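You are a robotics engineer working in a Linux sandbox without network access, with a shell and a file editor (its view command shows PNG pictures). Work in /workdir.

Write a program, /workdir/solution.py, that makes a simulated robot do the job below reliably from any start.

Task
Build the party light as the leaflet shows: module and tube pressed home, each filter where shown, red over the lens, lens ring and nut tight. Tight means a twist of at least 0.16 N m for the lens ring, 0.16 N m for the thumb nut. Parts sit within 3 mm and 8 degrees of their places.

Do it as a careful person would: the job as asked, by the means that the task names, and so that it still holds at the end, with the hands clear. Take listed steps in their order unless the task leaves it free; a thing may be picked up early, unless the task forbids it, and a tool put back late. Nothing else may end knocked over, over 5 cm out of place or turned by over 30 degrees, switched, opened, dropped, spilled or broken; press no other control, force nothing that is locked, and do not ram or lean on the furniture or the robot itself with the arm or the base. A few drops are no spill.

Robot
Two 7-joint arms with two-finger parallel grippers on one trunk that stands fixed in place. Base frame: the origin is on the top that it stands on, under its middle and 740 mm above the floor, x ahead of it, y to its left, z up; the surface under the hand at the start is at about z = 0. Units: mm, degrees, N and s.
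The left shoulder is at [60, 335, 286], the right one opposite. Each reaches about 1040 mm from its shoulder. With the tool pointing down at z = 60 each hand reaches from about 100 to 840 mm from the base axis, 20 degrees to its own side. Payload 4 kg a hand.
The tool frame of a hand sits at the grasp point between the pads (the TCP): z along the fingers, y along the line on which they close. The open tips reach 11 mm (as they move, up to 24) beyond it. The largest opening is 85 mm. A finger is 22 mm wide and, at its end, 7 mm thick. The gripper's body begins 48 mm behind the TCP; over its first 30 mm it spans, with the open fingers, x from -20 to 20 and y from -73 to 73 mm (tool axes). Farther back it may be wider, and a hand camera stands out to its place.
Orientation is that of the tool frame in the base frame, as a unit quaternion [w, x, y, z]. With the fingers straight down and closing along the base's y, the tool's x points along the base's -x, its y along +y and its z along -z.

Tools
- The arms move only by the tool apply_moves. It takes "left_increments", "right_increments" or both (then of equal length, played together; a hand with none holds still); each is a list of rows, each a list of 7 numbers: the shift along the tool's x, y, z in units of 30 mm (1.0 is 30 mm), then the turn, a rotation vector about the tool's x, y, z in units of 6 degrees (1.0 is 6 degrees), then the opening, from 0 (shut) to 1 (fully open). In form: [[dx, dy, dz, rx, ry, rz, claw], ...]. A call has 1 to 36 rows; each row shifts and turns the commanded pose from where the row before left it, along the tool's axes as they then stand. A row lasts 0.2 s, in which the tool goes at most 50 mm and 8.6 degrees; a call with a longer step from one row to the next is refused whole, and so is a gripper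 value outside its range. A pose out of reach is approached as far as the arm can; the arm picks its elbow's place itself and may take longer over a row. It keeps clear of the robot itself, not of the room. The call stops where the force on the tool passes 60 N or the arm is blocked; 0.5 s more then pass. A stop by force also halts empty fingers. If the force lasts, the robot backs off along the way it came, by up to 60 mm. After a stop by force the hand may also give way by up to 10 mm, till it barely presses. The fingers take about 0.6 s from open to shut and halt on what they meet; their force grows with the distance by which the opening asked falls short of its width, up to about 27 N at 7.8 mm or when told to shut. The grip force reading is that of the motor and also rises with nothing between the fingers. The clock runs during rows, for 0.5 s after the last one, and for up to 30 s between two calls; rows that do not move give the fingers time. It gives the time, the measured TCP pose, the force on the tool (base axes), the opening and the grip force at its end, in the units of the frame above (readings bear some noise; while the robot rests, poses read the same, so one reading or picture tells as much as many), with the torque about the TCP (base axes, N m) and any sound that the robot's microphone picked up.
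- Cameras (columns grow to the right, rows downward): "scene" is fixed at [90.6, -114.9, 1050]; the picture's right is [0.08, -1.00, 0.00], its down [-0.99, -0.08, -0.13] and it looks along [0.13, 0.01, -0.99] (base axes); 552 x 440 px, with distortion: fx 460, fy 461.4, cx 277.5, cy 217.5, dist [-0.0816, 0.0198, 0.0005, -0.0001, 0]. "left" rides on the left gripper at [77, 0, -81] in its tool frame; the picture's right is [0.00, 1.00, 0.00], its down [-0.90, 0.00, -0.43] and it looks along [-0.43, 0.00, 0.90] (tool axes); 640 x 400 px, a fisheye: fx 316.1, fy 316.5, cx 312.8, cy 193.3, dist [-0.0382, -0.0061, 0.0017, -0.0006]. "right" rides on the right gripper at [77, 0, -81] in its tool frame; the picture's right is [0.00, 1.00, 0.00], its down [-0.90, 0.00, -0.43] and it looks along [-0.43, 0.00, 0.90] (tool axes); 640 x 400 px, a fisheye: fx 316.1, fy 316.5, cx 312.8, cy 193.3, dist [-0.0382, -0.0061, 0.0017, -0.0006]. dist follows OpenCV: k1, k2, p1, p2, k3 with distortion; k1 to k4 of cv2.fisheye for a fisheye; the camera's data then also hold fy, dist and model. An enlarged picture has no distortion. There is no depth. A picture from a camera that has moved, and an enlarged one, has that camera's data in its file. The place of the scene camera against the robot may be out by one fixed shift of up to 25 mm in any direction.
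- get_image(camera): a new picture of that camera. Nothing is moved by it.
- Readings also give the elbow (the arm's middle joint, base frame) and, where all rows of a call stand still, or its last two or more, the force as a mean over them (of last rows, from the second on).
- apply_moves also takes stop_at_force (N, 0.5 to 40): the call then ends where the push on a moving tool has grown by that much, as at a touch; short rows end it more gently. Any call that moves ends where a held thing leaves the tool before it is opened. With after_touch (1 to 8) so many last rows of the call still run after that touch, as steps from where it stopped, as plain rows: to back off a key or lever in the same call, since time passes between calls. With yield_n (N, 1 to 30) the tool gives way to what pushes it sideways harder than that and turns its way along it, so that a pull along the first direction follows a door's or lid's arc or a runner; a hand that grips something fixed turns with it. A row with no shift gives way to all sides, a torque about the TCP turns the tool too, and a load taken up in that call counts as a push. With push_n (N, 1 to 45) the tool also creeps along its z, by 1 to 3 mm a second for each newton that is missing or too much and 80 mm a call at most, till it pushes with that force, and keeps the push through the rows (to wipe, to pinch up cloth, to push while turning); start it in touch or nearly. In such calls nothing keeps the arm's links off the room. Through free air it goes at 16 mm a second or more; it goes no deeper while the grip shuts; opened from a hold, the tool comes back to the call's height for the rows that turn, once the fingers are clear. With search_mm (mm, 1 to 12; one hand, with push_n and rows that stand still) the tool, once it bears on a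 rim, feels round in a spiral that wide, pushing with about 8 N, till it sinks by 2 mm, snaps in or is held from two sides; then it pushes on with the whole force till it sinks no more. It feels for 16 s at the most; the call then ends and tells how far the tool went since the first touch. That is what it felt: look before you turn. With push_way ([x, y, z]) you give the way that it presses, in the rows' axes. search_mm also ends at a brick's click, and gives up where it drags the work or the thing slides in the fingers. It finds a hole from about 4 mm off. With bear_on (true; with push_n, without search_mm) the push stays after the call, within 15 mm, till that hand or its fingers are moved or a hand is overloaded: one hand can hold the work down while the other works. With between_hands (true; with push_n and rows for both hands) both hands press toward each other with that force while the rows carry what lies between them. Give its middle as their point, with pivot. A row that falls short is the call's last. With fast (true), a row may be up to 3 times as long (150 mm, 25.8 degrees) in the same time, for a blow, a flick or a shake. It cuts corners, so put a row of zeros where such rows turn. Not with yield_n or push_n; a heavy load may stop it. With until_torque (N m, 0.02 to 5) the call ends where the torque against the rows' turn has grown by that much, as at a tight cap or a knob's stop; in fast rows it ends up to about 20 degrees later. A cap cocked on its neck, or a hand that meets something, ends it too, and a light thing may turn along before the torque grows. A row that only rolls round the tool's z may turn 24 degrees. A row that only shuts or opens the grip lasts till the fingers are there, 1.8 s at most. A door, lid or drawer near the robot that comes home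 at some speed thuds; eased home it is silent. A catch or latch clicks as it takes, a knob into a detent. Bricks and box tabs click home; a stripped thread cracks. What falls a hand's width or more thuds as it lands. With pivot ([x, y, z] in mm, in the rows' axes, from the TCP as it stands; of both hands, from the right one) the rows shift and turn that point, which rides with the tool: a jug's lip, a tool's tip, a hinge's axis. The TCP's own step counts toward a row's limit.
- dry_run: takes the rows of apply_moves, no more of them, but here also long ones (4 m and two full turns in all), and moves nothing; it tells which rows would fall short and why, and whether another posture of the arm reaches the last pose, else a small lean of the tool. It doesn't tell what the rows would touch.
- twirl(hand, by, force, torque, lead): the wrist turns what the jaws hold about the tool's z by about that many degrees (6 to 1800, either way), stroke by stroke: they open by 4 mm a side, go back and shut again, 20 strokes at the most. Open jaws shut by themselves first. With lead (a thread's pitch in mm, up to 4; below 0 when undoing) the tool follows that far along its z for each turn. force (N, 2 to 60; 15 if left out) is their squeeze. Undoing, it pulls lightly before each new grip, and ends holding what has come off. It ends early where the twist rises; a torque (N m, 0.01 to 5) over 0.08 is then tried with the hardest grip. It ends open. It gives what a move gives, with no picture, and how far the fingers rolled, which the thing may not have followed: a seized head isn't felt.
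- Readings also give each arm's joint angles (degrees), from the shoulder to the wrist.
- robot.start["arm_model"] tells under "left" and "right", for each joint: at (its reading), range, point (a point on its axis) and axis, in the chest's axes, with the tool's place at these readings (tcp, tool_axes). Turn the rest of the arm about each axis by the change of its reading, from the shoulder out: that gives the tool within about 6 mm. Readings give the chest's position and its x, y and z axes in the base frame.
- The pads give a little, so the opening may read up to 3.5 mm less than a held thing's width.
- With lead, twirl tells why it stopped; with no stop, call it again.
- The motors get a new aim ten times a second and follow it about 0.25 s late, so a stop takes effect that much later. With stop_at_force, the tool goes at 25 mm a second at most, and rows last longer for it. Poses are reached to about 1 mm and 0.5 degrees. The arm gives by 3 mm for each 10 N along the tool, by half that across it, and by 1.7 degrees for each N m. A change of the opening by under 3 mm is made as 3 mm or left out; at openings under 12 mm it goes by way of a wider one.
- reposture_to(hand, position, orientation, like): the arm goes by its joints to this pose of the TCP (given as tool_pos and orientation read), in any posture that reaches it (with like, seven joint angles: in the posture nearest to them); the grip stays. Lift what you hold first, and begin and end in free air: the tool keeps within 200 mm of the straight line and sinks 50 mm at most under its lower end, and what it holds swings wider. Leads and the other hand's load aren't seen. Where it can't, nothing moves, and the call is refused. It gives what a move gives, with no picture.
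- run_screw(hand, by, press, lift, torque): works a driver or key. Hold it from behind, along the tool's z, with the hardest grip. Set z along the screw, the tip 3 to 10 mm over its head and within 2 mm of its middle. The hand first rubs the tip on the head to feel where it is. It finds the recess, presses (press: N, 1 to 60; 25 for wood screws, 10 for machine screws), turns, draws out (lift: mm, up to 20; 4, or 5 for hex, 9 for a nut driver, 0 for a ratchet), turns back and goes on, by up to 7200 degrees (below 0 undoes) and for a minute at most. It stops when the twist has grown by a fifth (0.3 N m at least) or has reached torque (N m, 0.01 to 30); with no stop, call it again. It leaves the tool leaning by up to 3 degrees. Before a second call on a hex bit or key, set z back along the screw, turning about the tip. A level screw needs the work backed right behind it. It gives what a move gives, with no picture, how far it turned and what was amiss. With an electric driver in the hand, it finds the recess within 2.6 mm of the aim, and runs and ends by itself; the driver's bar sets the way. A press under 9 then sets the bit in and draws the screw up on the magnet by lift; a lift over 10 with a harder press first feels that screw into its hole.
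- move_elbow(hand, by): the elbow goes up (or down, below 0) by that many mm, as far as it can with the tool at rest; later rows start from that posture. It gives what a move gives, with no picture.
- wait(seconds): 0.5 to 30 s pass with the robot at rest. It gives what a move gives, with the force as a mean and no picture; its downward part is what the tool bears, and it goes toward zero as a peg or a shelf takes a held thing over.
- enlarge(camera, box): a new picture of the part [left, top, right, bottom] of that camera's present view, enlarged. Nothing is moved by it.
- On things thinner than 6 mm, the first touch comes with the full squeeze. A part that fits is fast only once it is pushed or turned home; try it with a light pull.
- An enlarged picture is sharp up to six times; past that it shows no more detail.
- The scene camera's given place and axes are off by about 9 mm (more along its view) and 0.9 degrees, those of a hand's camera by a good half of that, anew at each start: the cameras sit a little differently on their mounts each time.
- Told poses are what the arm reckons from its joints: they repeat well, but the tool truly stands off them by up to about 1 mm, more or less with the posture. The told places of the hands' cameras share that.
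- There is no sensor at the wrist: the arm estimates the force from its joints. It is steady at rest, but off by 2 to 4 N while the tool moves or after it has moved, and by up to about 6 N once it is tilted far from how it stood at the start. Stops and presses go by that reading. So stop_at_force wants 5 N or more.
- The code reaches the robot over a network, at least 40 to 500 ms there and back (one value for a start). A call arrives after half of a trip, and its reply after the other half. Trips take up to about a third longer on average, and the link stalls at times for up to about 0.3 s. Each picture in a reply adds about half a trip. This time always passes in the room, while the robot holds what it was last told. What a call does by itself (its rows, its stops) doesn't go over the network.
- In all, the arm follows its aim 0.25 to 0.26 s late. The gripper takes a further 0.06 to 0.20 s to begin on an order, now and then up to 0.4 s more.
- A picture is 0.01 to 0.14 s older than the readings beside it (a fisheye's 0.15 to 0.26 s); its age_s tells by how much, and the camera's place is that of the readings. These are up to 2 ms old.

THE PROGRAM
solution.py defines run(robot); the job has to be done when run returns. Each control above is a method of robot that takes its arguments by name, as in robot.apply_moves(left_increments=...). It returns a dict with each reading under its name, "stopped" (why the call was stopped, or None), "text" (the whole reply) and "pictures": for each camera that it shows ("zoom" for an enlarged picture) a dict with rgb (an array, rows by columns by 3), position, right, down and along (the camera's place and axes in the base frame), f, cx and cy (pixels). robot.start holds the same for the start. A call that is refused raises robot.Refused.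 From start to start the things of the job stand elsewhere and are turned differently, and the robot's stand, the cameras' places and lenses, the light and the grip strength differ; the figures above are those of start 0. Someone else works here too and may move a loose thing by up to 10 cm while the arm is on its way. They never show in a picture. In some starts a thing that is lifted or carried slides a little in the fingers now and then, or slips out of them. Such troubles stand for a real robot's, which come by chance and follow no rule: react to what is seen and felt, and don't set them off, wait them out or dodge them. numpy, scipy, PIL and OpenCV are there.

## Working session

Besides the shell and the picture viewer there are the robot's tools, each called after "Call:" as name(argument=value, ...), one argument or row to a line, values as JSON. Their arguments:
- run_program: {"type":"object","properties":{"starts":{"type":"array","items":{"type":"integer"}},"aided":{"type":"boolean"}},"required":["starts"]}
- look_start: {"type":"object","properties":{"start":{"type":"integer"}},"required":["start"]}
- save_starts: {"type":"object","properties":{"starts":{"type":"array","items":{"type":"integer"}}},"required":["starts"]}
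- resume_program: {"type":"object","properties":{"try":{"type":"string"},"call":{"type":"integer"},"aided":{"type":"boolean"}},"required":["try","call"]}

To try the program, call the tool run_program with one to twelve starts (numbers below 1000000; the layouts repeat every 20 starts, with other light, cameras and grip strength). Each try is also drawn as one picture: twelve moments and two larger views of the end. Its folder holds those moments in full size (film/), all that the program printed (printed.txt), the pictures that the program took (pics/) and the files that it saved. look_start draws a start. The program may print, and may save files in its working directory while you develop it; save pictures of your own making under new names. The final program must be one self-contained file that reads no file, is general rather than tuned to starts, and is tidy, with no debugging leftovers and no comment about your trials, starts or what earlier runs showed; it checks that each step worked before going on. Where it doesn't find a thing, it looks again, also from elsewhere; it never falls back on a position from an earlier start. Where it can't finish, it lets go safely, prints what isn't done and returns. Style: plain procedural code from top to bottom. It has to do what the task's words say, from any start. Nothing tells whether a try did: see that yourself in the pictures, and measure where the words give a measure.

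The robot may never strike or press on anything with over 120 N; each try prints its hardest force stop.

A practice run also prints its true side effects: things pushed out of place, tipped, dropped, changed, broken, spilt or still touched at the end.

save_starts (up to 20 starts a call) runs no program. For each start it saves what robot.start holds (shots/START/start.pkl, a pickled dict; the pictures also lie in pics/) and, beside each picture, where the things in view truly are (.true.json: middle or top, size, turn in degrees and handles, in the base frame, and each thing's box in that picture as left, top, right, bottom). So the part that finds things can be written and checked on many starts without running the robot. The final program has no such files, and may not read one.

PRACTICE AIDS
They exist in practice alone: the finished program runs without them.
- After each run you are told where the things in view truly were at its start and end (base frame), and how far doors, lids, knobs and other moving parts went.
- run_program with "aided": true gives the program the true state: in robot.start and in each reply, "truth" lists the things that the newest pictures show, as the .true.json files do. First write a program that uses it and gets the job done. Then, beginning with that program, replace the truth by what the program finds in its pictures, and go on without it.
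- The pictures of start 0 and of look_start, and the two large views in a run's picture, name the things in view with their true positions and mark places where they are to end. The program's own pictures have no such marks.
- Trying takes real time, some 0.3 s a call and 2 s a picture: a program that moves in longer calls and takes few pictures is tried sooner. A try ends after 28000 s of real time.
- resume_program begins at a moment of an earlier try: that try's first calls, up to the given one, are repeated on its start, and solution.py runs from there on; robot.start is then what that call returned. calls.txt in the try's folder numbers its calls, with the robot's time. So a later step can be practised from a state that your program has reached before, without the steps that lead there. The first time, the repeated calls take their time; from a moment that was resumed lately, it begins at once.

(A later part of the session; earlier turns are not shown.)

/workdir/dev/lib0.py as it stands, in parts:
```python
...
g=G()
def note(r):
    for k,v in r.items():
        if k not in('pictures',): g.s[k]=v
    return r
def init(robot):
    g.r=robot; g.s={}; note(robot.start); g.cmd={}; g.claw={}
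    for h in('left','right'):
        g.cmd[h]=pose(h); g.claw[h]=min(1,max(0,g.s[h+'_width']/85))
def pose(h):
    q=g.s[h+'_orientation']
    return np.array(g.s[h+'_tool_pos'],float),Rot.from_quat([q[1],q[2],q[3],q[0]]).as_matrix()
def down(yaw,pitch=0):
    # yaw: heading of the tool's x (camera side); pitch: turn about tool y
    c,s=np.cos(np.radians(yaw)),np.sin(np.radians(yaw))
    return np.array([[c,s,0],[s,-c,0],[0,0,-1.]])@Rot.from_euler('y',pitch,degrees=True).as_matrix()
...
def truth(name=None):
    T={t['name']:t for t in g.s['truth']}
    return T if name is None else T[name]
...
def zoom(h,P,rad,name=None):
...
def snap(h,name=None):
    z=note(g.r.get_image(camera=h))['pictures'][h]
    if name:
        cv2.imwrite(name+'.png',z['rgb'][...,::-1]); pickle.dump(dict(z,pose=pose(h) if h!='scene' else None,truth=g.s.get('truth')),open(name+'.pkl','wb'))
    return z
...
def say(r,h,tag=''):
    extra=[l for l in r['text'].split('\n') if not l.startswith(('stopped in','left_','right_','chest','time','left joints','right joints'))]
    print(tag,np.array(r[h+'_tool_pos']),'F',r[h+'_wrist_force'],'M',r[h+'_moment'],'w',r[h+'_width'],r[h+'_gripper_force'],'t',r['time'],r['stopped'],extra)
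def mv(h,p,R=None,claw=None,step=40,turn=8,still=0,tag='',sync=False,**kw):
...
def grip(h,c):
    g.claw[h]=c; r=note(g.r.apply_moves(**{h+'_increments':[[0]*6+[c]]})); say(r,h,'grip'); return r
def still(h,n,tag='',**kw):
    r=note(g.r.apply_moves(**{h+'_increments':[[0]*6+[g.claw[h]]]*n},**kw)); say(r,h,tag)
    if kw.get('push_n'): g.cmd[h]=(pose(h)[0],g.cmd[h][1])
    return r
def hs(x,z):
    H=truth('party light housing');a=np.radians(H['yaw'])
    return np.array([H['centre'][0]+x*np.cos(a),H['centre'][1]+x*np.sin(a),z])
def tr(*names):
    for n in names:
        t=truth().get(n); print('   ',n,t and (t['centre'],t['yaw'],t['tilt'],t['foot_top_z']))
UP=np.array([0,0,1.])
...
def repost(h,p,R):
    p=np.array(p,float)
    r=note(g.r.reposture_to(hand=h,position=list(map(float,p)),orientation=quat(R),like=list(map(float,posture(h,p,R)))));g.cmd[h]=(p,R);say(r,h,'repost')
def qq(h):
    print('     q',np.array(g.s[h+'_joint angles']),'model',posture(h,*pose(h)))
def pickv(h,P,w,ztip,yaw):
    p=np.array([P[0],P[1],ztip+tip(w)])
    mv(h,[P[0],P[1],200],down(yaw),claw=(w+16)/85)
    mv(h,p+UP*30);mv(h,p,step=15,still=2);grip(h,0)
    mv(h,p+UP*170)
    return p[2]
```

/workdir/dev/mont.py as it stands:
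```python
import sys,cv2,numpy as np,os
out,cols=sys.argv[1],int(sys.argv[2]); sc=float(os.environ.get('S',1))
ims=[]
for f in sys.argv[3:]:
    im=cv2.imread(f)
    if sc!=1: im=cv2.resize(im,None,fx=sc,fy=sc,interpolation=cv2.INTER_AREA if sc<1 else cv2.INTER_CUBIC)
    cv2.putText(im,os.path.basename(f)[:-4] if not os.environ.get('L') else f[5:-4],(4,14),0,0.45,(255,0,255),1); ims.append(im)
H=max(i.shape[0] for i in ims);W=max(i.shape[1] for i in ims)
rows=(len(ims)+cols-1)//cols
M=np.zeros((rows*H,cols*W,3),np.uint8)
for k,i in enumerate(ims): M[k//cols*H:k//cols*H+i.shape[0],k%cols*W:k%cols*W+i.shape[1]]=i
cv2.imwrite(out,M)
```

```bash
cd /workdir; tail -2 runs/012*/calls.txt; cat >> dev/lib0.py <<'EOF'
def rel(h,rows,tag='',quiet=False,**kw):
    rows=[[x/30,y/30,z/30,0,0,a/6,g.claw[h]] for x,y,z,a in rows]
    r=note(g.r.apply_moves(**{h+'_increments':rows},**kw))
    if not quiet:say(r,h,tag)
    return r
def yawof(h):
    R=pose(h)[1];return np.degrees(np.arctan2(R[1,0],R[0,0]))
def line(h,r,*names):
    T=truth();extra=[l for l in r['text'].split('\n') if l.startswith(('heard','stopped'))]
    print(f"yaw {yawof(h):.1f} z {r[h+'_tool_pos'][2]} Fz {r[h+'_wrist_force'][2]} Mz {r[h+'_moment'][2]} w {r[h+'_width']}",[(T[n]['yaw'],T[n]['foot_top_z'][0]) for n in names if n in T],[e[:60] for e in extra])
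EOF
cat > dev/e1.py <<'EOF'
def run(robot):
    init(robot);g.claw['left']=0
    h='left';S=np.array([305.8,-128.8,0])
    grip(h,0.62);rel(h,[(0,0,-6,0)]);grip(h,0)
    for k in range(22):
        r=rel(h,[(0,0,0,1 if k<10 else 3)]+[(0,0,0,0)]*2,quiet=True);line(h,r,'lens ring','lens tube','party light housing')
EOF
cat dev/lib0.py dev/e1.py > solution.py
```

```text
77 134.9 s apply_moves
78 135.1 s enlarge
```

Call:
resume_program(
  try="012_start7",
  call=78,
  aided=true,
)

```text
start 7: the program ran to its end; ended at 166 s after 25 calls; force stops 0; side effects: light lens is still touched; picture: runs/013_start7/film.png
truly, at the start (base frame, mm): party light housing middle [268.0, -124.0, 66.0], turned 173.0 degrees; filter wheel middle [269.0, -292.0, 12.0], turned -174.0 degrees; red filter middle [109.0, -179.0, 9.0], turned 155.0 degrees; green filter middle [417.0, -108.0, 9.0], turned 158.0 degrees; blue filter middle [294.0, 47.0, 9.0], turned -80.0 degrees; yellow filter middle [25.0, -161.0, 9.0], turned 132.0 degrees; led module middle [401.0, 203.0, 12.0], turned -60.0 degrees; lens tube middle [330.0, 306.0, 21.0], turned -112.0 degrees; lens ring middle [211.0, 22.0, 8.0], turned -95.0 degrees; thumb nut middle [275.0, 234.0, 8.0], turned -126.0 degrees; leaflet middle [565.0, 48.0, 133.0], turned -90.0 degrees; lamp holder block middle [195.0, 170.0, 8.0], turned -90.0 degrees; pitch knob middle [355.0, -400.0, 9.0], turned -90.0 degrees; volume knob middle [385.0, -440.0, 9.0], turned -90.0 degrees
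truly, at the end (base frame, mm): party light housing middle [268.0, -124.0, 66.0], turned 173.0 degrees; filter wheel middle [269.0, -292.0, 12.0], turned -174.0 degrees; red filter middle [109.0, -179.0, 9.0], turned 155.0 degrees; green filter middle [417.0, -108.0, 9.0], turned 158.0 degrees; blue filter middle [294.0, 47.0, 9.0], turned -80.0 degrees; yellow filter middle [25.0, -161.0, 9.0], turned 132.0 degrees; led module middle [306.0, -129.0, 55.0], turned 89.0 degrees; lens tube middle [306.0, -128.0, 61.0], turned -74.0 degrees; lens ring middle [306.0, -128.0, 84.0], turned 174.0 degrees; thumb nut middle [275.0, 234.0, 8.0], turned -126.0 degrees; pitch knob middle [355.0, -400.0, 9.0], turned -90.0 degrees; leaflet middle [567.0, 42.0, 133.0], turned -91.0 degrees; platter middle [253.0, -485.0, 20.0], turned -90.0 degrees; lamp holder block middle [195.0, 170.0, 8.0], turned -90.0 degrees; volume knob middle [385.0, -440.0, 9.0], turned -90.0 degrees; idler wheel middle [390.0, -500.0, 8.0], turned -90.0 degrees
grip [ 306.6 -128.6   91.5] F [-0.4, -0.4, 0.9] M [0.09, 0.0, 0.09] w 53.1 0.0 t 136.4 None []
 [ 307.6 -128.7   98. ] F [0.5, 0.1, 0.3] M [-0.08, 0.16, -0.1] w 53.1 0.1 t 137.2 None []
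grip [ 305.9 -127.4   97.8] F [-0.9, 3.1, 1.5] M [0.07, 0.32, -0.07] w 44.4 40.1 t 138.8 None []
yaw 53.7 z 97.8 Fz 1.7 Mz 0.0 w 44.4 [(-141.0, 76.0), (-74.0, 40.0), (173.0, 0.0)] []
yaw 52.9 z 97.8 Fz 2.1 Mz 0.06 w 44.4 [(-142.0, 76.0), (-74.0, 40.0), (173.0, 0.0)] []
yaw 52.0 z 97.8 Fz 1.6 Mz 0.15 w 44.4 [(-142.0, 76.0), (-74.0, 40.0), (173.0, 0.0)] []
yaw 50.9 z 97.8 Fz 1.6 Mz 0.03 w 44.4 [(-144.0, 76.0), (-74.0, 40.0), (173.0, 0.0)] []
yaw 50.1 z 97.8 Fz 1.8 Mz 0.14 w 44.4 [(-144.0, 76.0), (-74.0, 40.0), (173.0, 0.0)] []
yaw 48.8 z 97.8 Fz 1.6 Mz 0.02 w 44.4 [(-146.0, 76.0), (-74.0, 40.0), (173.0, 0.0)] []
yaw 47.8 z 97.8 Fz 1.5 Mz -0.02 w 44.4 [(-146.0, 76.0), (-74.0, 40.0), (173.0, 0.0)] []
yaw 46.9 z 97.7 Fz 0.8 Mz 0.01 w 44.4 [(-147.0, 76.0), (-74.0, 40.0), (173.0, 0.0)] []
yaw 45.9 z 97.7 Fz 1.3 Mz 0.1 w 44.4 [(-148.0, 76.0), (-74.0, 40.0), (173.0, 0.0)] []
yaw 44.7 z 97.7 Fz 1.6 Mz 0.1 w 44.4 [(-150.0, 76.0), (-74.0, 40.0), (173.0, 0.0)] []
yaw 41.8 z 97.7 Fz 1.7 Mz 0.02 w 44.4 [(-152.0, 76.0), (-74.0, 40.0), (173.0, 0.0)] []
yaw 39.0 z 97.7 Fz 1.3 Mz 0.01 w 44.4 [(-155.0, 76.0), (-74.0, 40.0), (173.0, 0.0)] []
yaw 35.9 z 97.6 Fz 1.3 Mz 0.04 w 44.4 [(-158.0, 76.0), (-74.0, 40.0), (173.0, 0.0)] []
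yaw 32.8 z 97.6 Fz 1.0 Mz 0.1 w 44.4 [(-162.0, 76.0), (-74.0, 40.0), (173.0, 0.0)] []
yaw 29.9 z 97.6 Fz 0.9 Mz 0.11 w 44.4 [(-165.0, 76.0), (-74.0, 40.0), (173.0, 0.0)] []
yaw 26.8 z 97.5 Fz 1.1 Mz 0.05 w 44.4 [(-168.0, 76.0), (-74.0, 40.0), (173.0, 0.0)] []
yaw 23.7 z 97.5 Fz 0.8 Mz 0.11 w 44.4 [(-171.0, 76.0), (-74.0, 40.0), (173.0, 0.0)] []
yaw 20.7 z 97.5 Fz 0.8 Mz 0.0 w 44.4 [(-174.0, 76.0), (-74.0, 40.0), (173.0, 0.0)] []
yaw 17.9 z 97.5 Fz 0.6 Mz 0.03 w 44.4 [(-177.0, 76.0), (-74.0, 40.0), (173.0, 0.0)] []
yaw 14.9 z 97.4 Fz 0.4 Mz 0.1 w 44.4 [(-180.0, 76.0), (-74.0, 40.0), (173.0, 0.0)] []
yaw 11.8 z 97.4 Fz -0.3 Mz -0.03 w 44.4 [(177.0, 76.0), (-74.0, 40.0), (173.0, 0.0)] []
yaw 8.9 z 97.4 Fz -0.1 Mz 0.04 w 44.4 [(174.0, 76.0), (-74.0, 40.0), (173.0, 0.0)] []
```

```bash
cd /workdir; tail -1 runs/013*/calls.txt; cat > dev/e1.py <<'EOF'
def run(robot):
    init(robot);g.claw['left']=0
    h='left';S=np.array([305.8,-128.8,0])
    n=0
    for s in range(8):
        while yawof(h)>-55:
            a=10 if n==0 else 2
            r=rel(h,[(0,0,a/360*2,a)],quiet=True)
            if n or r[h+'_moment'][2]>0.2 or yawof(h)<-55:line(h,r,'lens ring','lens tube','party light housing')
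            if n or r[h+'_moment'][2]>0.25:n+=1
            if n>14:break
        if n>14:break
        grip(h,0.62);rel(h,[(0,0,0,-(50-yawof(h))/5)]*5,quiet=True);grip(h,0);qq(h)
EOF
cat dev/lib0.py dev/e1.py > solution.py
```

```text
103 166.1 s apply_moves
```

Call:
resume_program(
  try="013_start7",
  call=103,
  aided=true,
)

```text
start 7: the program ran to its end; ended at 235 s after 67 calls; force stops 0; side effects: light lens is still touched; picture: runs/014_start7/film.png
truly, at the start (base frame, mm): party light housing middle [268.0, -124.0, 66.0], turned 173.0 degrees; filter wheel middle [269.0, -292.0, 12.0], turned -174.0 degrees; red filter middle [109.0, -179.0, 9.0], turned 155.0 degrees; green filter middle [417.0, -108.0, 9.0], turned 158.0 degrees; blue filter middle [294.0, 47.0, 9.0], turned -80.0 degrees; yellow filter middle [25.0, -161.0, 9.0], turned 132.0 degrees; led module middle [401.0, 203.0, 12.0], turned -60.0 degrees; lens tube middle [330.0, 306.0, 21.0], turned -112.0 degrees; lens ring middle [211.0, 22.0, 8.0], turned -95.0 degrees; thumb nut middle [275.0, 234.0, 8.0], turned -126.0 degrees; leaflet middle [565.0, 48.0, 133.0], turned -90.0 degrees; lamp holder block middle [195.0, 170.0, 8.0], turned -90.0 degrees; pitch knob middle [355.0, -400.0, 9.0], turned -90.0 degrees; volume knob middle [385.0, -440.0, 9.0], turned -90.0 degrees
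truly, at the end (base frame, mm): party light housing middle [269.0, -124.0, 66.0], turned 173.0 degrees; filter wheel middle [269.0, -292.0, 12.0], turned -174.0 degrees; red filter middle [109.0, -179.0, 9.0], turned 155.0 degrees; green filter middle [417.0, -108.0, 9.0], turned 158.0 degrees; blue filter middle [294.0, 47.0, 9.0], turned -80.0 degrees; yellow filter middle [25.0, -161.0, 9.0], turned 132.0 degrees; led module middle [306.0, -129.0, 55.0], turned 88.0 degrees; lens tube middle [306.0, -129.0, 61.0], turned -134.0 degrees; lens ring middle [306.0, -129.0, 82.0], turned 104.0 degrees; thumb nut middle [275.0, 234.0, 8.0], turned -126.0 degrees; pitch knob middle [355.0, -400.0, 9.0], turned -90.0 degrees; leaflet middle [567.0, 42.0, 133.0], turned -91.0 degrees; platter middle [253.0, -485.0, 20.0], turned -90.0 degrees; lamp holder block middle [195.0, 170.0, 8.0], turned -90.0 degrees; volume knob middle [385.0, -440.0, 9.0], turned -90.0 degrees; idler wheel middle [390.0, -500.0, 8.0], turned -90.0 degrees
)] []
grip [ 305.8 -128.4   97.4] F [-1.2, 1.2, 0.1] M [-0.25, -0.09, 0.18] w 53.1 0.1 t 188.2 None []
grip [ 306.  -128.2   96.5] F [-1.8, 2.6, 1.7] M [-0.22, 0.14, 0.02] w 44.4 39.5 t 192.2 None []
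     q [ 99.8  66.5  82.7  89.8 -66.5  83.6 -62.9] model [  61.57   40.95    0.     88.04   -0.44   51.03 -111.19]
yaw 19.7 z 96.4 Fz 0.3 Mz 0.23 w 44.4 [(-36.0, 75.0), (-115.0, 40.0), (173.0, 0.0)] []
yaw -60.0 z 96.0 Fz 1.9 Mz 0.02 w 44.4 [(-116.0, 75.0), (-115.0, 40.0), (173.0, 0.0)] []
grip [ 306.  -128.3   96. ] F [0.0, 0.9, -0.4] M [-0.19, 0.11, 0.01] w 53.1 0.0 t 203.1 None []
grip [ 306.  -128.1   95.3] F [-2.1, 0.7, 0.9] M [0.02, 0.12, 0.01] w 44.4 39.3 t 207.3 None []
     q [ 99.9  67.5  83.9  89.7 -67.5  84.7 -62.3] model [  61.56   41.11    0.     87.98   -0.43   51.04 -111.09]
yaw -59.8 z 94.8 Fz 3.8 Mz 0.2 w 44.4 [(134.0, 74.0), (-115.0, 40.0), (173.0, 0.0)] []
grip [ 306.  -128.7   93.6] F [-0.2, 1.1, 0.6] M [-0.28, 0.08, -0.01] w 53.1 0.1 t 217.9 None []
grip [ 306.3 -128.2   94.6] F [-0.5, 3.3, 2.1] M [-0.18, 0.34, -0.04] w 43.9 39.1 t 222.2 None []
     q [ 99.8  68.3  84.8  89.8 -68.5  85.8 -61.8] model [  61.33   41.14    0.     88.08   -0.88   50.82 -110.68]
yaw 40.5 z 94.6 Fz 3.0 Mz 0.35 w 43.9 [(125.0, 74.0), (-116.0, 40.0), (173.0, 0.0)] []
yaw 38.4 z 94.6 Fz 3.6 Mz 0.32 w 43.9 [(123.0, 74.0), (-116.0, 40.0), (173.0, 0.0)] []
yaw 36.5 z 94.5 Fz 3.9 Mz 0.21 w 43.9 [(122.0, 74.0), (-116.0, 40.0), (173.0, 0.0)] []
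yaw 34.6 z 94.4 Fz 3.4 Mz 0.32 w 43.9 [(122.0, 74.0), (-116.0, 40.0), (173.0, 0.0)] []
yaw 32.7 z 94.4 Fz 1.8 Mz 0.47 w 43.7 [(121.0, 74.0), (-117.0, 40.0), (173.0, 0.0)] []
yaw 30.9 z 94.4 Fz 1.4 Mz 0.54 w 43.7 [(119.0, 74.0), (-118.0, 40.0), (173.0, 0.0)] []
yaw 29.0 z 94.4 Fz 3.7 Mz 0.47 w 43.7 [(118.0, 74.0), (-119.0, 40.0), (173.0, 0.0)] []
yaw 26.7 z 94.4 Fz 1.4 Mz 0.54 w 43.7 [(116.0, 74.0), (-121.0, 40.0), (173.0, 0.0)] []
yaw 25.0 z 94.3 Fz 1.4 Mz 0.49 w 43.7 [(115.0, 74.0), (-122.0, 40.0), (173.0, 0.0)] []
yaw 22.8 z 94.3 Fz 0.6 Mz 0.55 w 43.7 [(113.0, 74.0), (-124.0, 40.0), (173.0, 0.0)] []
yaw 20.6 z 94.3 Fz 0.9 Mz 0.46 w 43.7 [(111.0, 74.0), (-126.0, 40.0), (173.0, 0.0)] []
yaw 18.8 z 94.3 Fz 0.1 Mz 0.62 w 43.7 [(110.0, 74.0), (-128.0, 40.0), (173.0, 0.0)] []
yaw 16.7 z 94.3 Fz 0.1 Mz 0.54 w 43.7 [(108.0, 74.0), (-130.0, 40.0), (173.0, 0.0)] []
yaw 14.9 z 94.3 Fz 0.0 Mz 0.44 w 43.7 [(106.0, 74.0), (-131.0, 40.0), (173.0, 0.0)] []
yaw 12.7 z 94.3 Fz 0.4 Mz 0.43 w 43.7 [(104.0, 74.0), (-133.0, 40.0), (173.0, 0.0)] []
```

```bash
cd /workdir; head -12 runs/014*/printed.txt | cut -c1-200; grep -c pop runs/014*/printed.txt; tail -1 runs/014*/calls.txt
```

```text
yaw -61.1 z 97.4 Fz 0.3 Mz 0.03 w 44.4 [(104.0, 75.0), (-115.0, 40.0), (173.0, 0.0)] []
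grip [ 306.7 -128.6   97.3] F [-0.5, 0.7, -0.3] M [-0.23, 0.01, -0.01] w 53.1 0.0 t 173.1 None ['heard: snap']
grip [ 306.1 -128.5   97.8] F [-2.2, 3.3, 2.0] M [-0.11, 0.23, 0.05] w 44.4 39.8 t 177.3 None []
     q [ 99.7  65.8  81.8  89.5 -65.7  83.  -63.5] model [  61.57   40.87    0.     87.9    -0.44   51.25 -111.35]
yaw -60.0 z 97.4 Fz 2.7 Mz 0.25 w 44.4 [(-6.0, 75.0), (-115.0, 40.0), (173.0, 0.0)] []
grip [ 305.8 -128.4   97.4] F [-1.2, 1.2, 0.1] M [-0.25, -0.09, 0.18] w 53.1 0.1 t 188.2 None []
grip [ 306.  -128.2   96.5] F [-1.8, 2.6, 1.7] M [-0.22, 0.14, 0.02] w 44.4 39.5 t 192.2 None []
     q [ 99.8  66.5  82.7  89.8 -66.5  83.6 -62.9] model [  61.57   40.95    0.     88.04   -0.44   51.03 -111.19]
yaw 19.7 z 96.4 Fz 0.3 Mz 0.23 w 44.4 [(-36.0, 75.0), (-115.0, 40.0), (173.0, 0.0)] []
yaw -60.0 z 96.0 Fz 1.9 Mz 0.02 w 44.4 [(-116.0, 75.0), (-115.0, 40.0), (173.0, 0.0)] []
grip [ 306.  -128.3   96. ] F [0.0, 0.9, -0.4] M [-0.19, 0.11, 0.01] w 53.1 0.0 t 203.1 None []
grip [ 306.  -128.1   95.3] F [-2.1, 0.7, 0.9] M [0.02, 0.12, 0.01] w 44.4 39.3 t 207.3 None []
0
170 235.2 s apply_moves
```

```bash
cd /workdir; cat > dev/e1.py <<'EOF'
def run(robot):
    init(robot);g.claw['left']=0
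    h='left';grip(h,0.65);rel(h,[(0,0,-30,0)]*4);mv(h,[330,200,250],down(-20),sync=True)
    repost(h,[330,200,250],down(-20));qq(h)
    h='right'
    W=np.array(truth('filter wheel')['centre'])
    zg=pickv(h,W,24,8,96)
    S=hs(12,0);print(S)
    R=down(83)
    mv(h,S+UP*(zg+170),R)
    mv(h,S+UP*(zg+138),still=3);snap(h,'m0');zoom(h,pose(h)[0]-UP*20,25,'m1');tr('filter wheel')
    for k in range(4):
        r=mv(h,S+UP*(zg+85),step=3,stop_at_force=6,tag='touch');print('z',pose(h)[0][2]-zg);tr('filter wheel')
        if pose(h)[0][2]-zg<98:break
        still(h,5,'search',push_n=8,search_mm=3);print('z',pose(h)[0][2]-zg);tr('filter wheel');break
    zoom(h,pose(h)[0]-UP*20,25,'m2')
    for k in range(4):
        r=rel(h,[(0,0,0,2),(0,0,0,0),(0,0,0,0)],quiet=True);line(h,r,'filter wheel','party light housing')
    r=rel(h,[(0,0,0,-8),(0,0,0,0),(0,0,0,0)],quiet=True);line(h,r,'filter wheel','party light housing')
    grip(h,0.5);rel(h,[(0,0,-30,0)]*2+[(0,0,0,0)]*2);zoom(h,S+UP*110,50,'m3');tr('filter wheel','party light housing')
EOF
cat dev/lib0.py dev/e1.py > solution.py
```

```text
(no output)
```

Call:
resume_program(
  try="014_start7",
  call=170,
  aided=true,
)

```text
start 7: the program ran to its end; ended at 287 s after 24 calls; force stops 0; side effects: none; picture: runs/015_start7/film.png
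truly, at the start (base frame, mm): party light housing middle [268.0, -124.0, 66.0], turned 173.0 degrees; filter wheel middle [269.0, -292.0, 12.0], turned -174.0 degrees; red filter middle [109.0, -179.0, 9.0], turned 155.0 degrees; green filter middle [417.0, -108.0, 9.0], turned 158.0 degrees; blue filter middle [294.0, 47.0, 9.0], turned -80.0 degrees; yellow filter middle [25.0, -161.0, 9.0], turned 132.0 degrees; led module middle [401.0, 203.0, 12.0], turned -60.0 degrees; lens tube middle [330.0, 306.0, 21.0], turned -112.0 degrees; lens ring middle [211.0, 22.0, 8.0], turned -95.0 degrees; thumb nut middle [275.0, 234.0, 8.0], turned -126.0 degrees; leaflet middle [565.0, 48.0, 133.0], turned -90.0 degrees; lamp holder block middle [195.0, 170.0, 8.0], turned -90.0 degrees; pitch knob middle [355.0, -400.0, 9.0], turned -90.0 degrees; volume knob middle [385.0, -440.0, 9.0], turned -90.0 degrees
truly, at the end (base frame, mm): party light housing middle [269.0, -124.0, 66.0], turned 173.0 degrees; filter wheel middle [269.0, -292.0, 12.0], turned -174.0 degrees; red filter middle [109.0, -179.0, 9.0], turned 155.0 degrees; green filter middle [417.0, -108.0, 9.0], turned 158.0 degrees; blue filter middle [294.0, 47.0, 9.0], turned -80.0 degrees; yellow filter middle [25.0, -161.0, 9.0], turned 132.0 degrees; led module middle [306.0, -129.0, 55.0], turned 88.0 degrees; lens tube middle [306.0, -129.0, 61.0], turned -134.0 degrees; lens ring middle [306.0, -129.0, 82.0], turned 104.0 degrees; thumb nut middle [275.0, 234.0, 8.0], turned -126.0 degrees; lamp holder block middle [195.0, 170.0, 8.0], turned -90.0 degrees; leaflet middle [567.0, 42.0, 133.0], turned -91.0 degrees; pitch knob middle [355.0, -400.0, 9.0], turned -90.0 degrees; volume knob middle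 [385.0, -440.0, 9.0], turned -90.0 degrees; platter middle [253.0, -485.0, 20.0], turned -90.0 degrees; idler wheel middle [390.0, -500.0, 8.0], turned -90.0 degrees
 [ 0.7   0.2  18.29] [ 0.08  0.09 -0.08] [ 269.7 -291.8   80.4] F [-0.5, 0.2, -1.1] M [-0.08, -0.2, -0.24] w 40.5 0.1 t 250.4 None ['right hand out of reach, approached as far as the arm can: row 4 (row 4: joint 4 at its end (1 is at the shoulder); short by 19.0 mm and 0.0 degrees)']
 err [ 1.7   0.1  45.79] [-0.01  0.16 -0.08] [ 270.7 -291.9   77.9] F [0.3, 0.3, -0.9] M [-0.05, -0.01, -0.11] w 40.5 0.1 t 251.2 None ['right hand out of reach, approached as far as the arm can: row 1 (row 1: joint 4 at its end (1 is at the shoulder); short by 9.0 mm and 0.0 degrees)']
grip [ 270.7 -291.8   77.9] F [0.0, 0.3, -0.8] M [-0.05, -0.03, -0.1] w 0.0 29.4 t 252.5 None []
 err [-0.9   0.4  -0.41] [-0.09  0.08 -0.08] [ 268.1 -291.6  201.7] F [-1.3, 0.0, -1.5] M [-0.16, -0.27, -0.37] w 0.0 29.2 t 254.0 None []
[ 257.09 -122.54    0.  ]
 err [-0.29  0.64 -0.31] [-0.18 -0.31 -0.03] [ 256.8 -121.9  201.8] F [-0.8, 0.1, -0.6] M [-0.04, -0.09, -0.07] w 0.0 28.9 t 255.9 None []
 err [-0.69  0.44  0.59] [-0.25 -0.07 -0.11] [ 256.4 -122.1  170.7] F [-0.1, 0.6, 0.0] M [-0.21, -0.11, -0.05] w 0.0 29.1 t 257.4 None []
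    filter wheel ([269.0, -292.0, 12.0], -174.0, 0, [0.0, 24.0])
touch err [ 0.01  0.34 38.99] [-0.25 -0.07 -0.11] [ 257.1 -122.2  156.1] F [-1.2, 1.6, 0.2] M [-0.17, -0.36, -0.14] w 0.0 29.1 t 260.0 stopped in row 7 (right hand): the force on the tool changed by as much as was asked; the commanded pose now lies on the row's line, as far along as the tool got []
z 123.99274737742975
    filter wheel ([269.0, -292.0, 12.0], -174.0, 0, [0.0, 24.0])
search [ 260.9 -121.5  155.9] F [-3.0, 5.4, 6.6] M [-0.08, -0.64, -0.18] w 0.0 29.3 t 277.0 None ['the right tool went since the first touch: [3.9, 0.7, 0.0]']
z 123.79274737742976
    filter wheel ([269.0, -292.0, 12.0], -174.0, 0, [0.0, 24.0])
yaw 80.9 z 155.9 Fz 7.5 Mz -0.27 w 0.0 [(-174.0, 0.0), (173.0, 0.0)] []
yaw 79.0 z 156.0 Fz 7.7 Mz -0.19 w 0.0 [(-174.0, 0.0), (173.0, 0.0)] []
yaw 76.9 z 156.0 Fz 7.5 Mz -0.18 w 0.0 [(-174.0, 0.0), (173.0, 0.0)] []
yaw 74.8 z 156.0 Fz 9.2 Mz -0.15 w 0.0 [(-174.0, 0.0), (173.0, 0.0)] []
yaw 82.8 z 155.9 Fz 9.8 Mz -0.32 w 0.0 [(-174.0, 0.0), (173.0, 0.0)] []
grip [ 261.6 -123.   155.9] F [-1.0, 0.9, -0.7] M [-0.16, -0.15, -0.31] w 42.3 0.1 t 285.2 None []
 [ 260.2 -124.2  212.1] F [-0.6, -0.4, -1.0] M [0.02, -0.16, -0.17] w 42.3 0.0 t 286.6 None []
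    filter wheel ([269.0, -292.0, 12.0], -174.0, 0, [0.0, 24.0])
    party light housing ([269.0, -124.0, 66.0], 173.0, 0, [0.0, 132.0])
```

```bash
cd /workdir; S=0.6 python3 dev/mont.py pics/a.png 4 runs/015*/m?.png; tail -1 runs/015*/calls.txt
```

```text
194 286.8 s enlarge
```

View /workdir/pics/a.png

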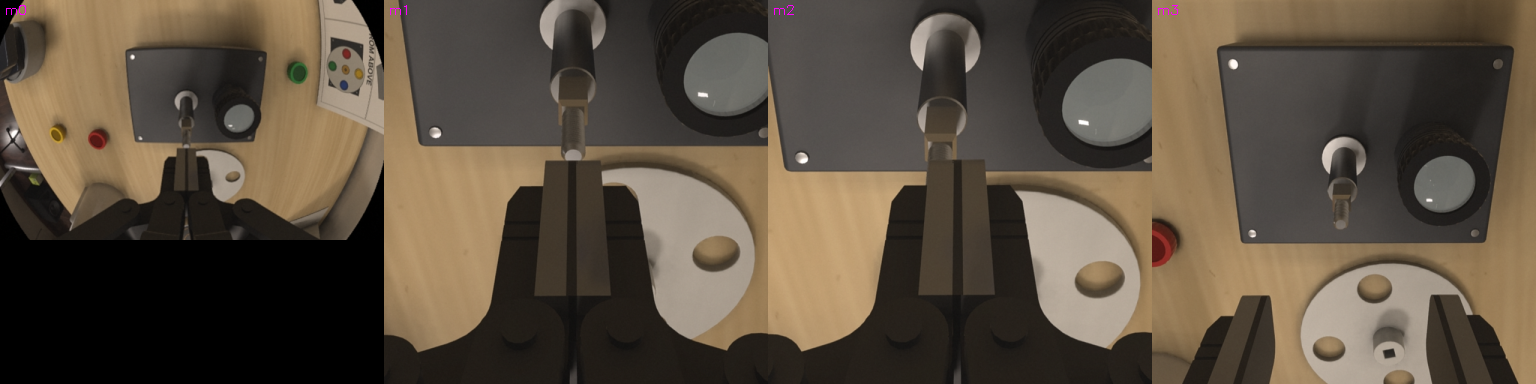

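```bash
cd /workdir; python3 - <<'EOF'
s=open('dev/e1.py').read()
s=s.replace("""mv(h,[330,200,250],down(-20),sync=True)
    repost(h,[330,200,250],down(-20));qq(h)
    h='right'""","""mv(h,[330,-100,250],down(-20),sync=True)
    repost(h,[330,-100,250],down(-20));qq(h);mv('right',[200,-600,330],down(0))""").replace("24,8,96","24,8,-84").replace("down(83)","down(-97)")
open('dev/e1.py','w').write(s)
EOF
cat dev/lib0.py dev/e1.py > solution.py
```

```text
(no output)
```

Call:
resume_program(
  try="014_start7",
  call=170,
  aided=true,
)

```text
start 7: the program ran to its end; ended at 273 s after 24 calls; force stops 0; side effects: none; picture: runs/016_start7/film.png
truly, at the start (base frame, mm): party light housing middle [268.0, -124.0, 66.0], turned 173.0 degrees; filter wheel middle [269.0, -292.0, 12.0], turned -174.0 degrees; red filter middle [109.0, -179.0, 9.0], turned 155.0 degrees; green filter middle [417.0, -108.0, 9.0], turned 158.0 degrees; blue filter middle [294.0, 47.0, 9.0], turned -80.0 degrees; yellow filter middle [25.0, -161.0, 9.0], turned 132.0 degrees; led module middle [401.0, 203.0, 12.0], turned -60.0 degrees; lens tube middle [330.0, 306.0, 21.0], turned -112.0 degrees; lens ring middle [211.0, 22.0, 8.0], turned -95.0 degrees; thumb nut middle [275.0, 234.0, 8.0], turned -126.0 degrees; leaflet middle [565.0, 48.0, 133.0], turned -90.0 degrees; lamp holder block middle [195.0, 170.0, 8.0], turned -90.0 degrees; pitch knob middle [355.0, -400.0, 9.0], turned -90.0 degrees; volume knob middle [385.0, -440.0, 9.0], turned -90.0 degrees
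truly, at the end (base frame, mm): party light housing middle [269.0, -124.0, 66.0], turned 173.0 degrees; filter wheel middle [257.0, -122.0, 109.0], turned 174.0 degrees; red filter middle [109.0, -179.0, 9.0], turned 155.0 degrees; green filter middle [417.0, -108.0, 9.0], turned 158.0 degrees; blue filter middle [294.0, 47.0, 9.0], turned -80.0 degrees; yellow filter middle [25.0, -161.0, 9.0], turned 132.0 degrees; led module middle [306.0, -129.0, 55.0], turned 88.0 degrees; lens tube middle [306.0, -129.0, 61.0], turned -134.0 degrees; lens ring middle [306.0, -129.0, 82.0], turned 104.0 degrees; thumb nut middle [275.0, 234.0, 8.0], turned -126.0 degrees; platter middle [253.0, -485.0, 20.0], turned -90.0 degrees; turntable plinth middle [270.0, -740.0, 29.0], turned -90.0 degrees; pitch knob middle [355.0, -400.0, 9.0], turned -90.0 degrees; lamp holder block middle [195.0, 170.0, 8.0], turned -90.0 degrees; leaflet middle [567.0, 42.0, 133.0], turned -91.0 degrees; motor pulley middle [380.0, -560.0, 8.0], turned -90.0 degrees
  249.5] F [-0.3, 1.4, 0.4] M [-0.35, 0.05, 0.02] w 55.7 0.1 t 239.9 None []
repost [ 329.3 -100.5  250.7] F [0.8, 0.8, 0.9] M [-0.24, 0.27, 0.04] w 55.7 0.1 t 244.4 None []
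     q [ 57.8  29.6  -0.1  77.3   0.2  73.2 -38.1] model [ 58.07  29.62   0.    77.33   0.16  73.23 -38.19]
 err [-0.9 -0.4 -0.6] [0.23 0.34 0.34] [ 199.1 -600.4  329.4] F [0.6, -0.5, -0.9] M [0.18, 0.01, -0.16] w 85.1 0.0 t 247.4 None []
 err [-0.8 -0.7 -0.9] [-0.24 -0.09  0.16] [ 268.2 -292.7  199.1] F [-0.9, 0.2, -0.6] M [-0.1, 0.01, 0.13] w 39.6 0.1 t 249.9 None []
 err [ 0.   -0.3  -1.31] [ 0.01 -0.16  0.09] [ 269.  -292.3   60.8] F [1.3, 1.2, 0.6] M [-0.23, 0.13, 0.03] w 39.6 0.0 t 251.4 None []
 err [ 0.3  -0.2  -0.71] [0.   0.   0.09] [ 269.3 -292.2   31.4] F [0.7, 1.5, 0.7] M [-0.36, 0.2, -0.03] w 39.6 0.1 t 252.9 None []
grip [ 269.2 -292.2   31.7] F [0.4, 1.9, 0.8] M [-0.31, 0.11, -0.03] w 24.8 39.7 t 254.1 None []
 err [-0.6   0.   -0.91] [-0.08 -0.09  0.09] [ 268.4 -292.   201.2] F [-0.3, 0.6, -1.6] M [-0.23, -0.02, 0.07] w 24.8 39.7 t 255.8 None []
[ 257.09 -122.54    0.  ]
 err [-0.19 -0.26 -0.11] [-0.08  0.09 -0.35] [ 256.9 -122.8  202. ] F [0.6, 0.0, -0.1] M [-0.21, 0.3, 0.01] w 24.8 40.3 t 257.6 None []
 err [-0.09 -0.36 -0.81] [-0.08  0.09 -0.35] [ 257.  -122.9  169.3] F [-0.1, 0.5, 0.4] M [-0.15, 0.15, -0.04] w 24.8 39.7 t 259.0 None []
    filter wheel ([257.0, -123.0, 150.0], 173.0, 0, [138.0, 162.0])
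touch err [-0.19  0.14 11.29] [-0.08  0.09 -0.35] [ 256.9 -122.4  128.4] F [-1.2, 1.8, 0.8] M [-0.28, -0.04, 0.07] w 24.8 39.8 t 263.5 stopped in row 17 (left hand): the force on the tool changed by as much as was asked; the commanded pose now lies on the row's line, as far along as the tool got []
z 96.29274737742976
    filter wheel ([257.0, -122.0, 109.0], 173.0, 0, [97.0, 121.0])
yaw -99.0 z 128.4 Fz 0.8 Mz 0.04 w 24.8 [(171.0, 97.0), (173.0, 0.0)] []
yaw -100.8 z 128.4 Fz 1.3 Mz 0.13 w 24.8 [(169.0, 97.0), (173.0, 0.0)] []
yaw -102.6 z 128.4 Fz 0.6 Mz 0.18 w 24.8 [(168.0, 97.0), (173.0, 0.0)] []
yaw -105.0 z 128.4 Fz 0.5 Mz 0.55 w 24.8 [(166.0, 97.0), (173.0, 0.0)] []
yaw -97.4 z 128.4 Fz 0.1 Mz 0.04 w 24.8 [(174.0, 97.0), (173.0, 0.0)] []
grip [ 257.  -122.4  128.4] F [-0.4, 0.5, -0.1] M [-0.1, 0.18, 0.03] w 42.8 0.0 t 271.0 None []
 [ 257.3 -122.7  188.2] F [-0.9, 1.6, -0.8] M [-0.38, 0.04, 0.11] w 42.8 0.1 t 272.6 None []
    filter wheel ([257.0, -122.0, 109.0], 174.0, 0, [97.0, 121.0])
    party light housing ([269.0, -124.0, 66.0], 173.0, 0, [0.0, 132.0])
```

```bash
cd /workdir; S=0.6 python3 dev/mont.py pics/a.png 4 runs/016*/m?.png; tail -1 runs/016*/calls.txt
```

```text
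194 272.8 s enlarge
```

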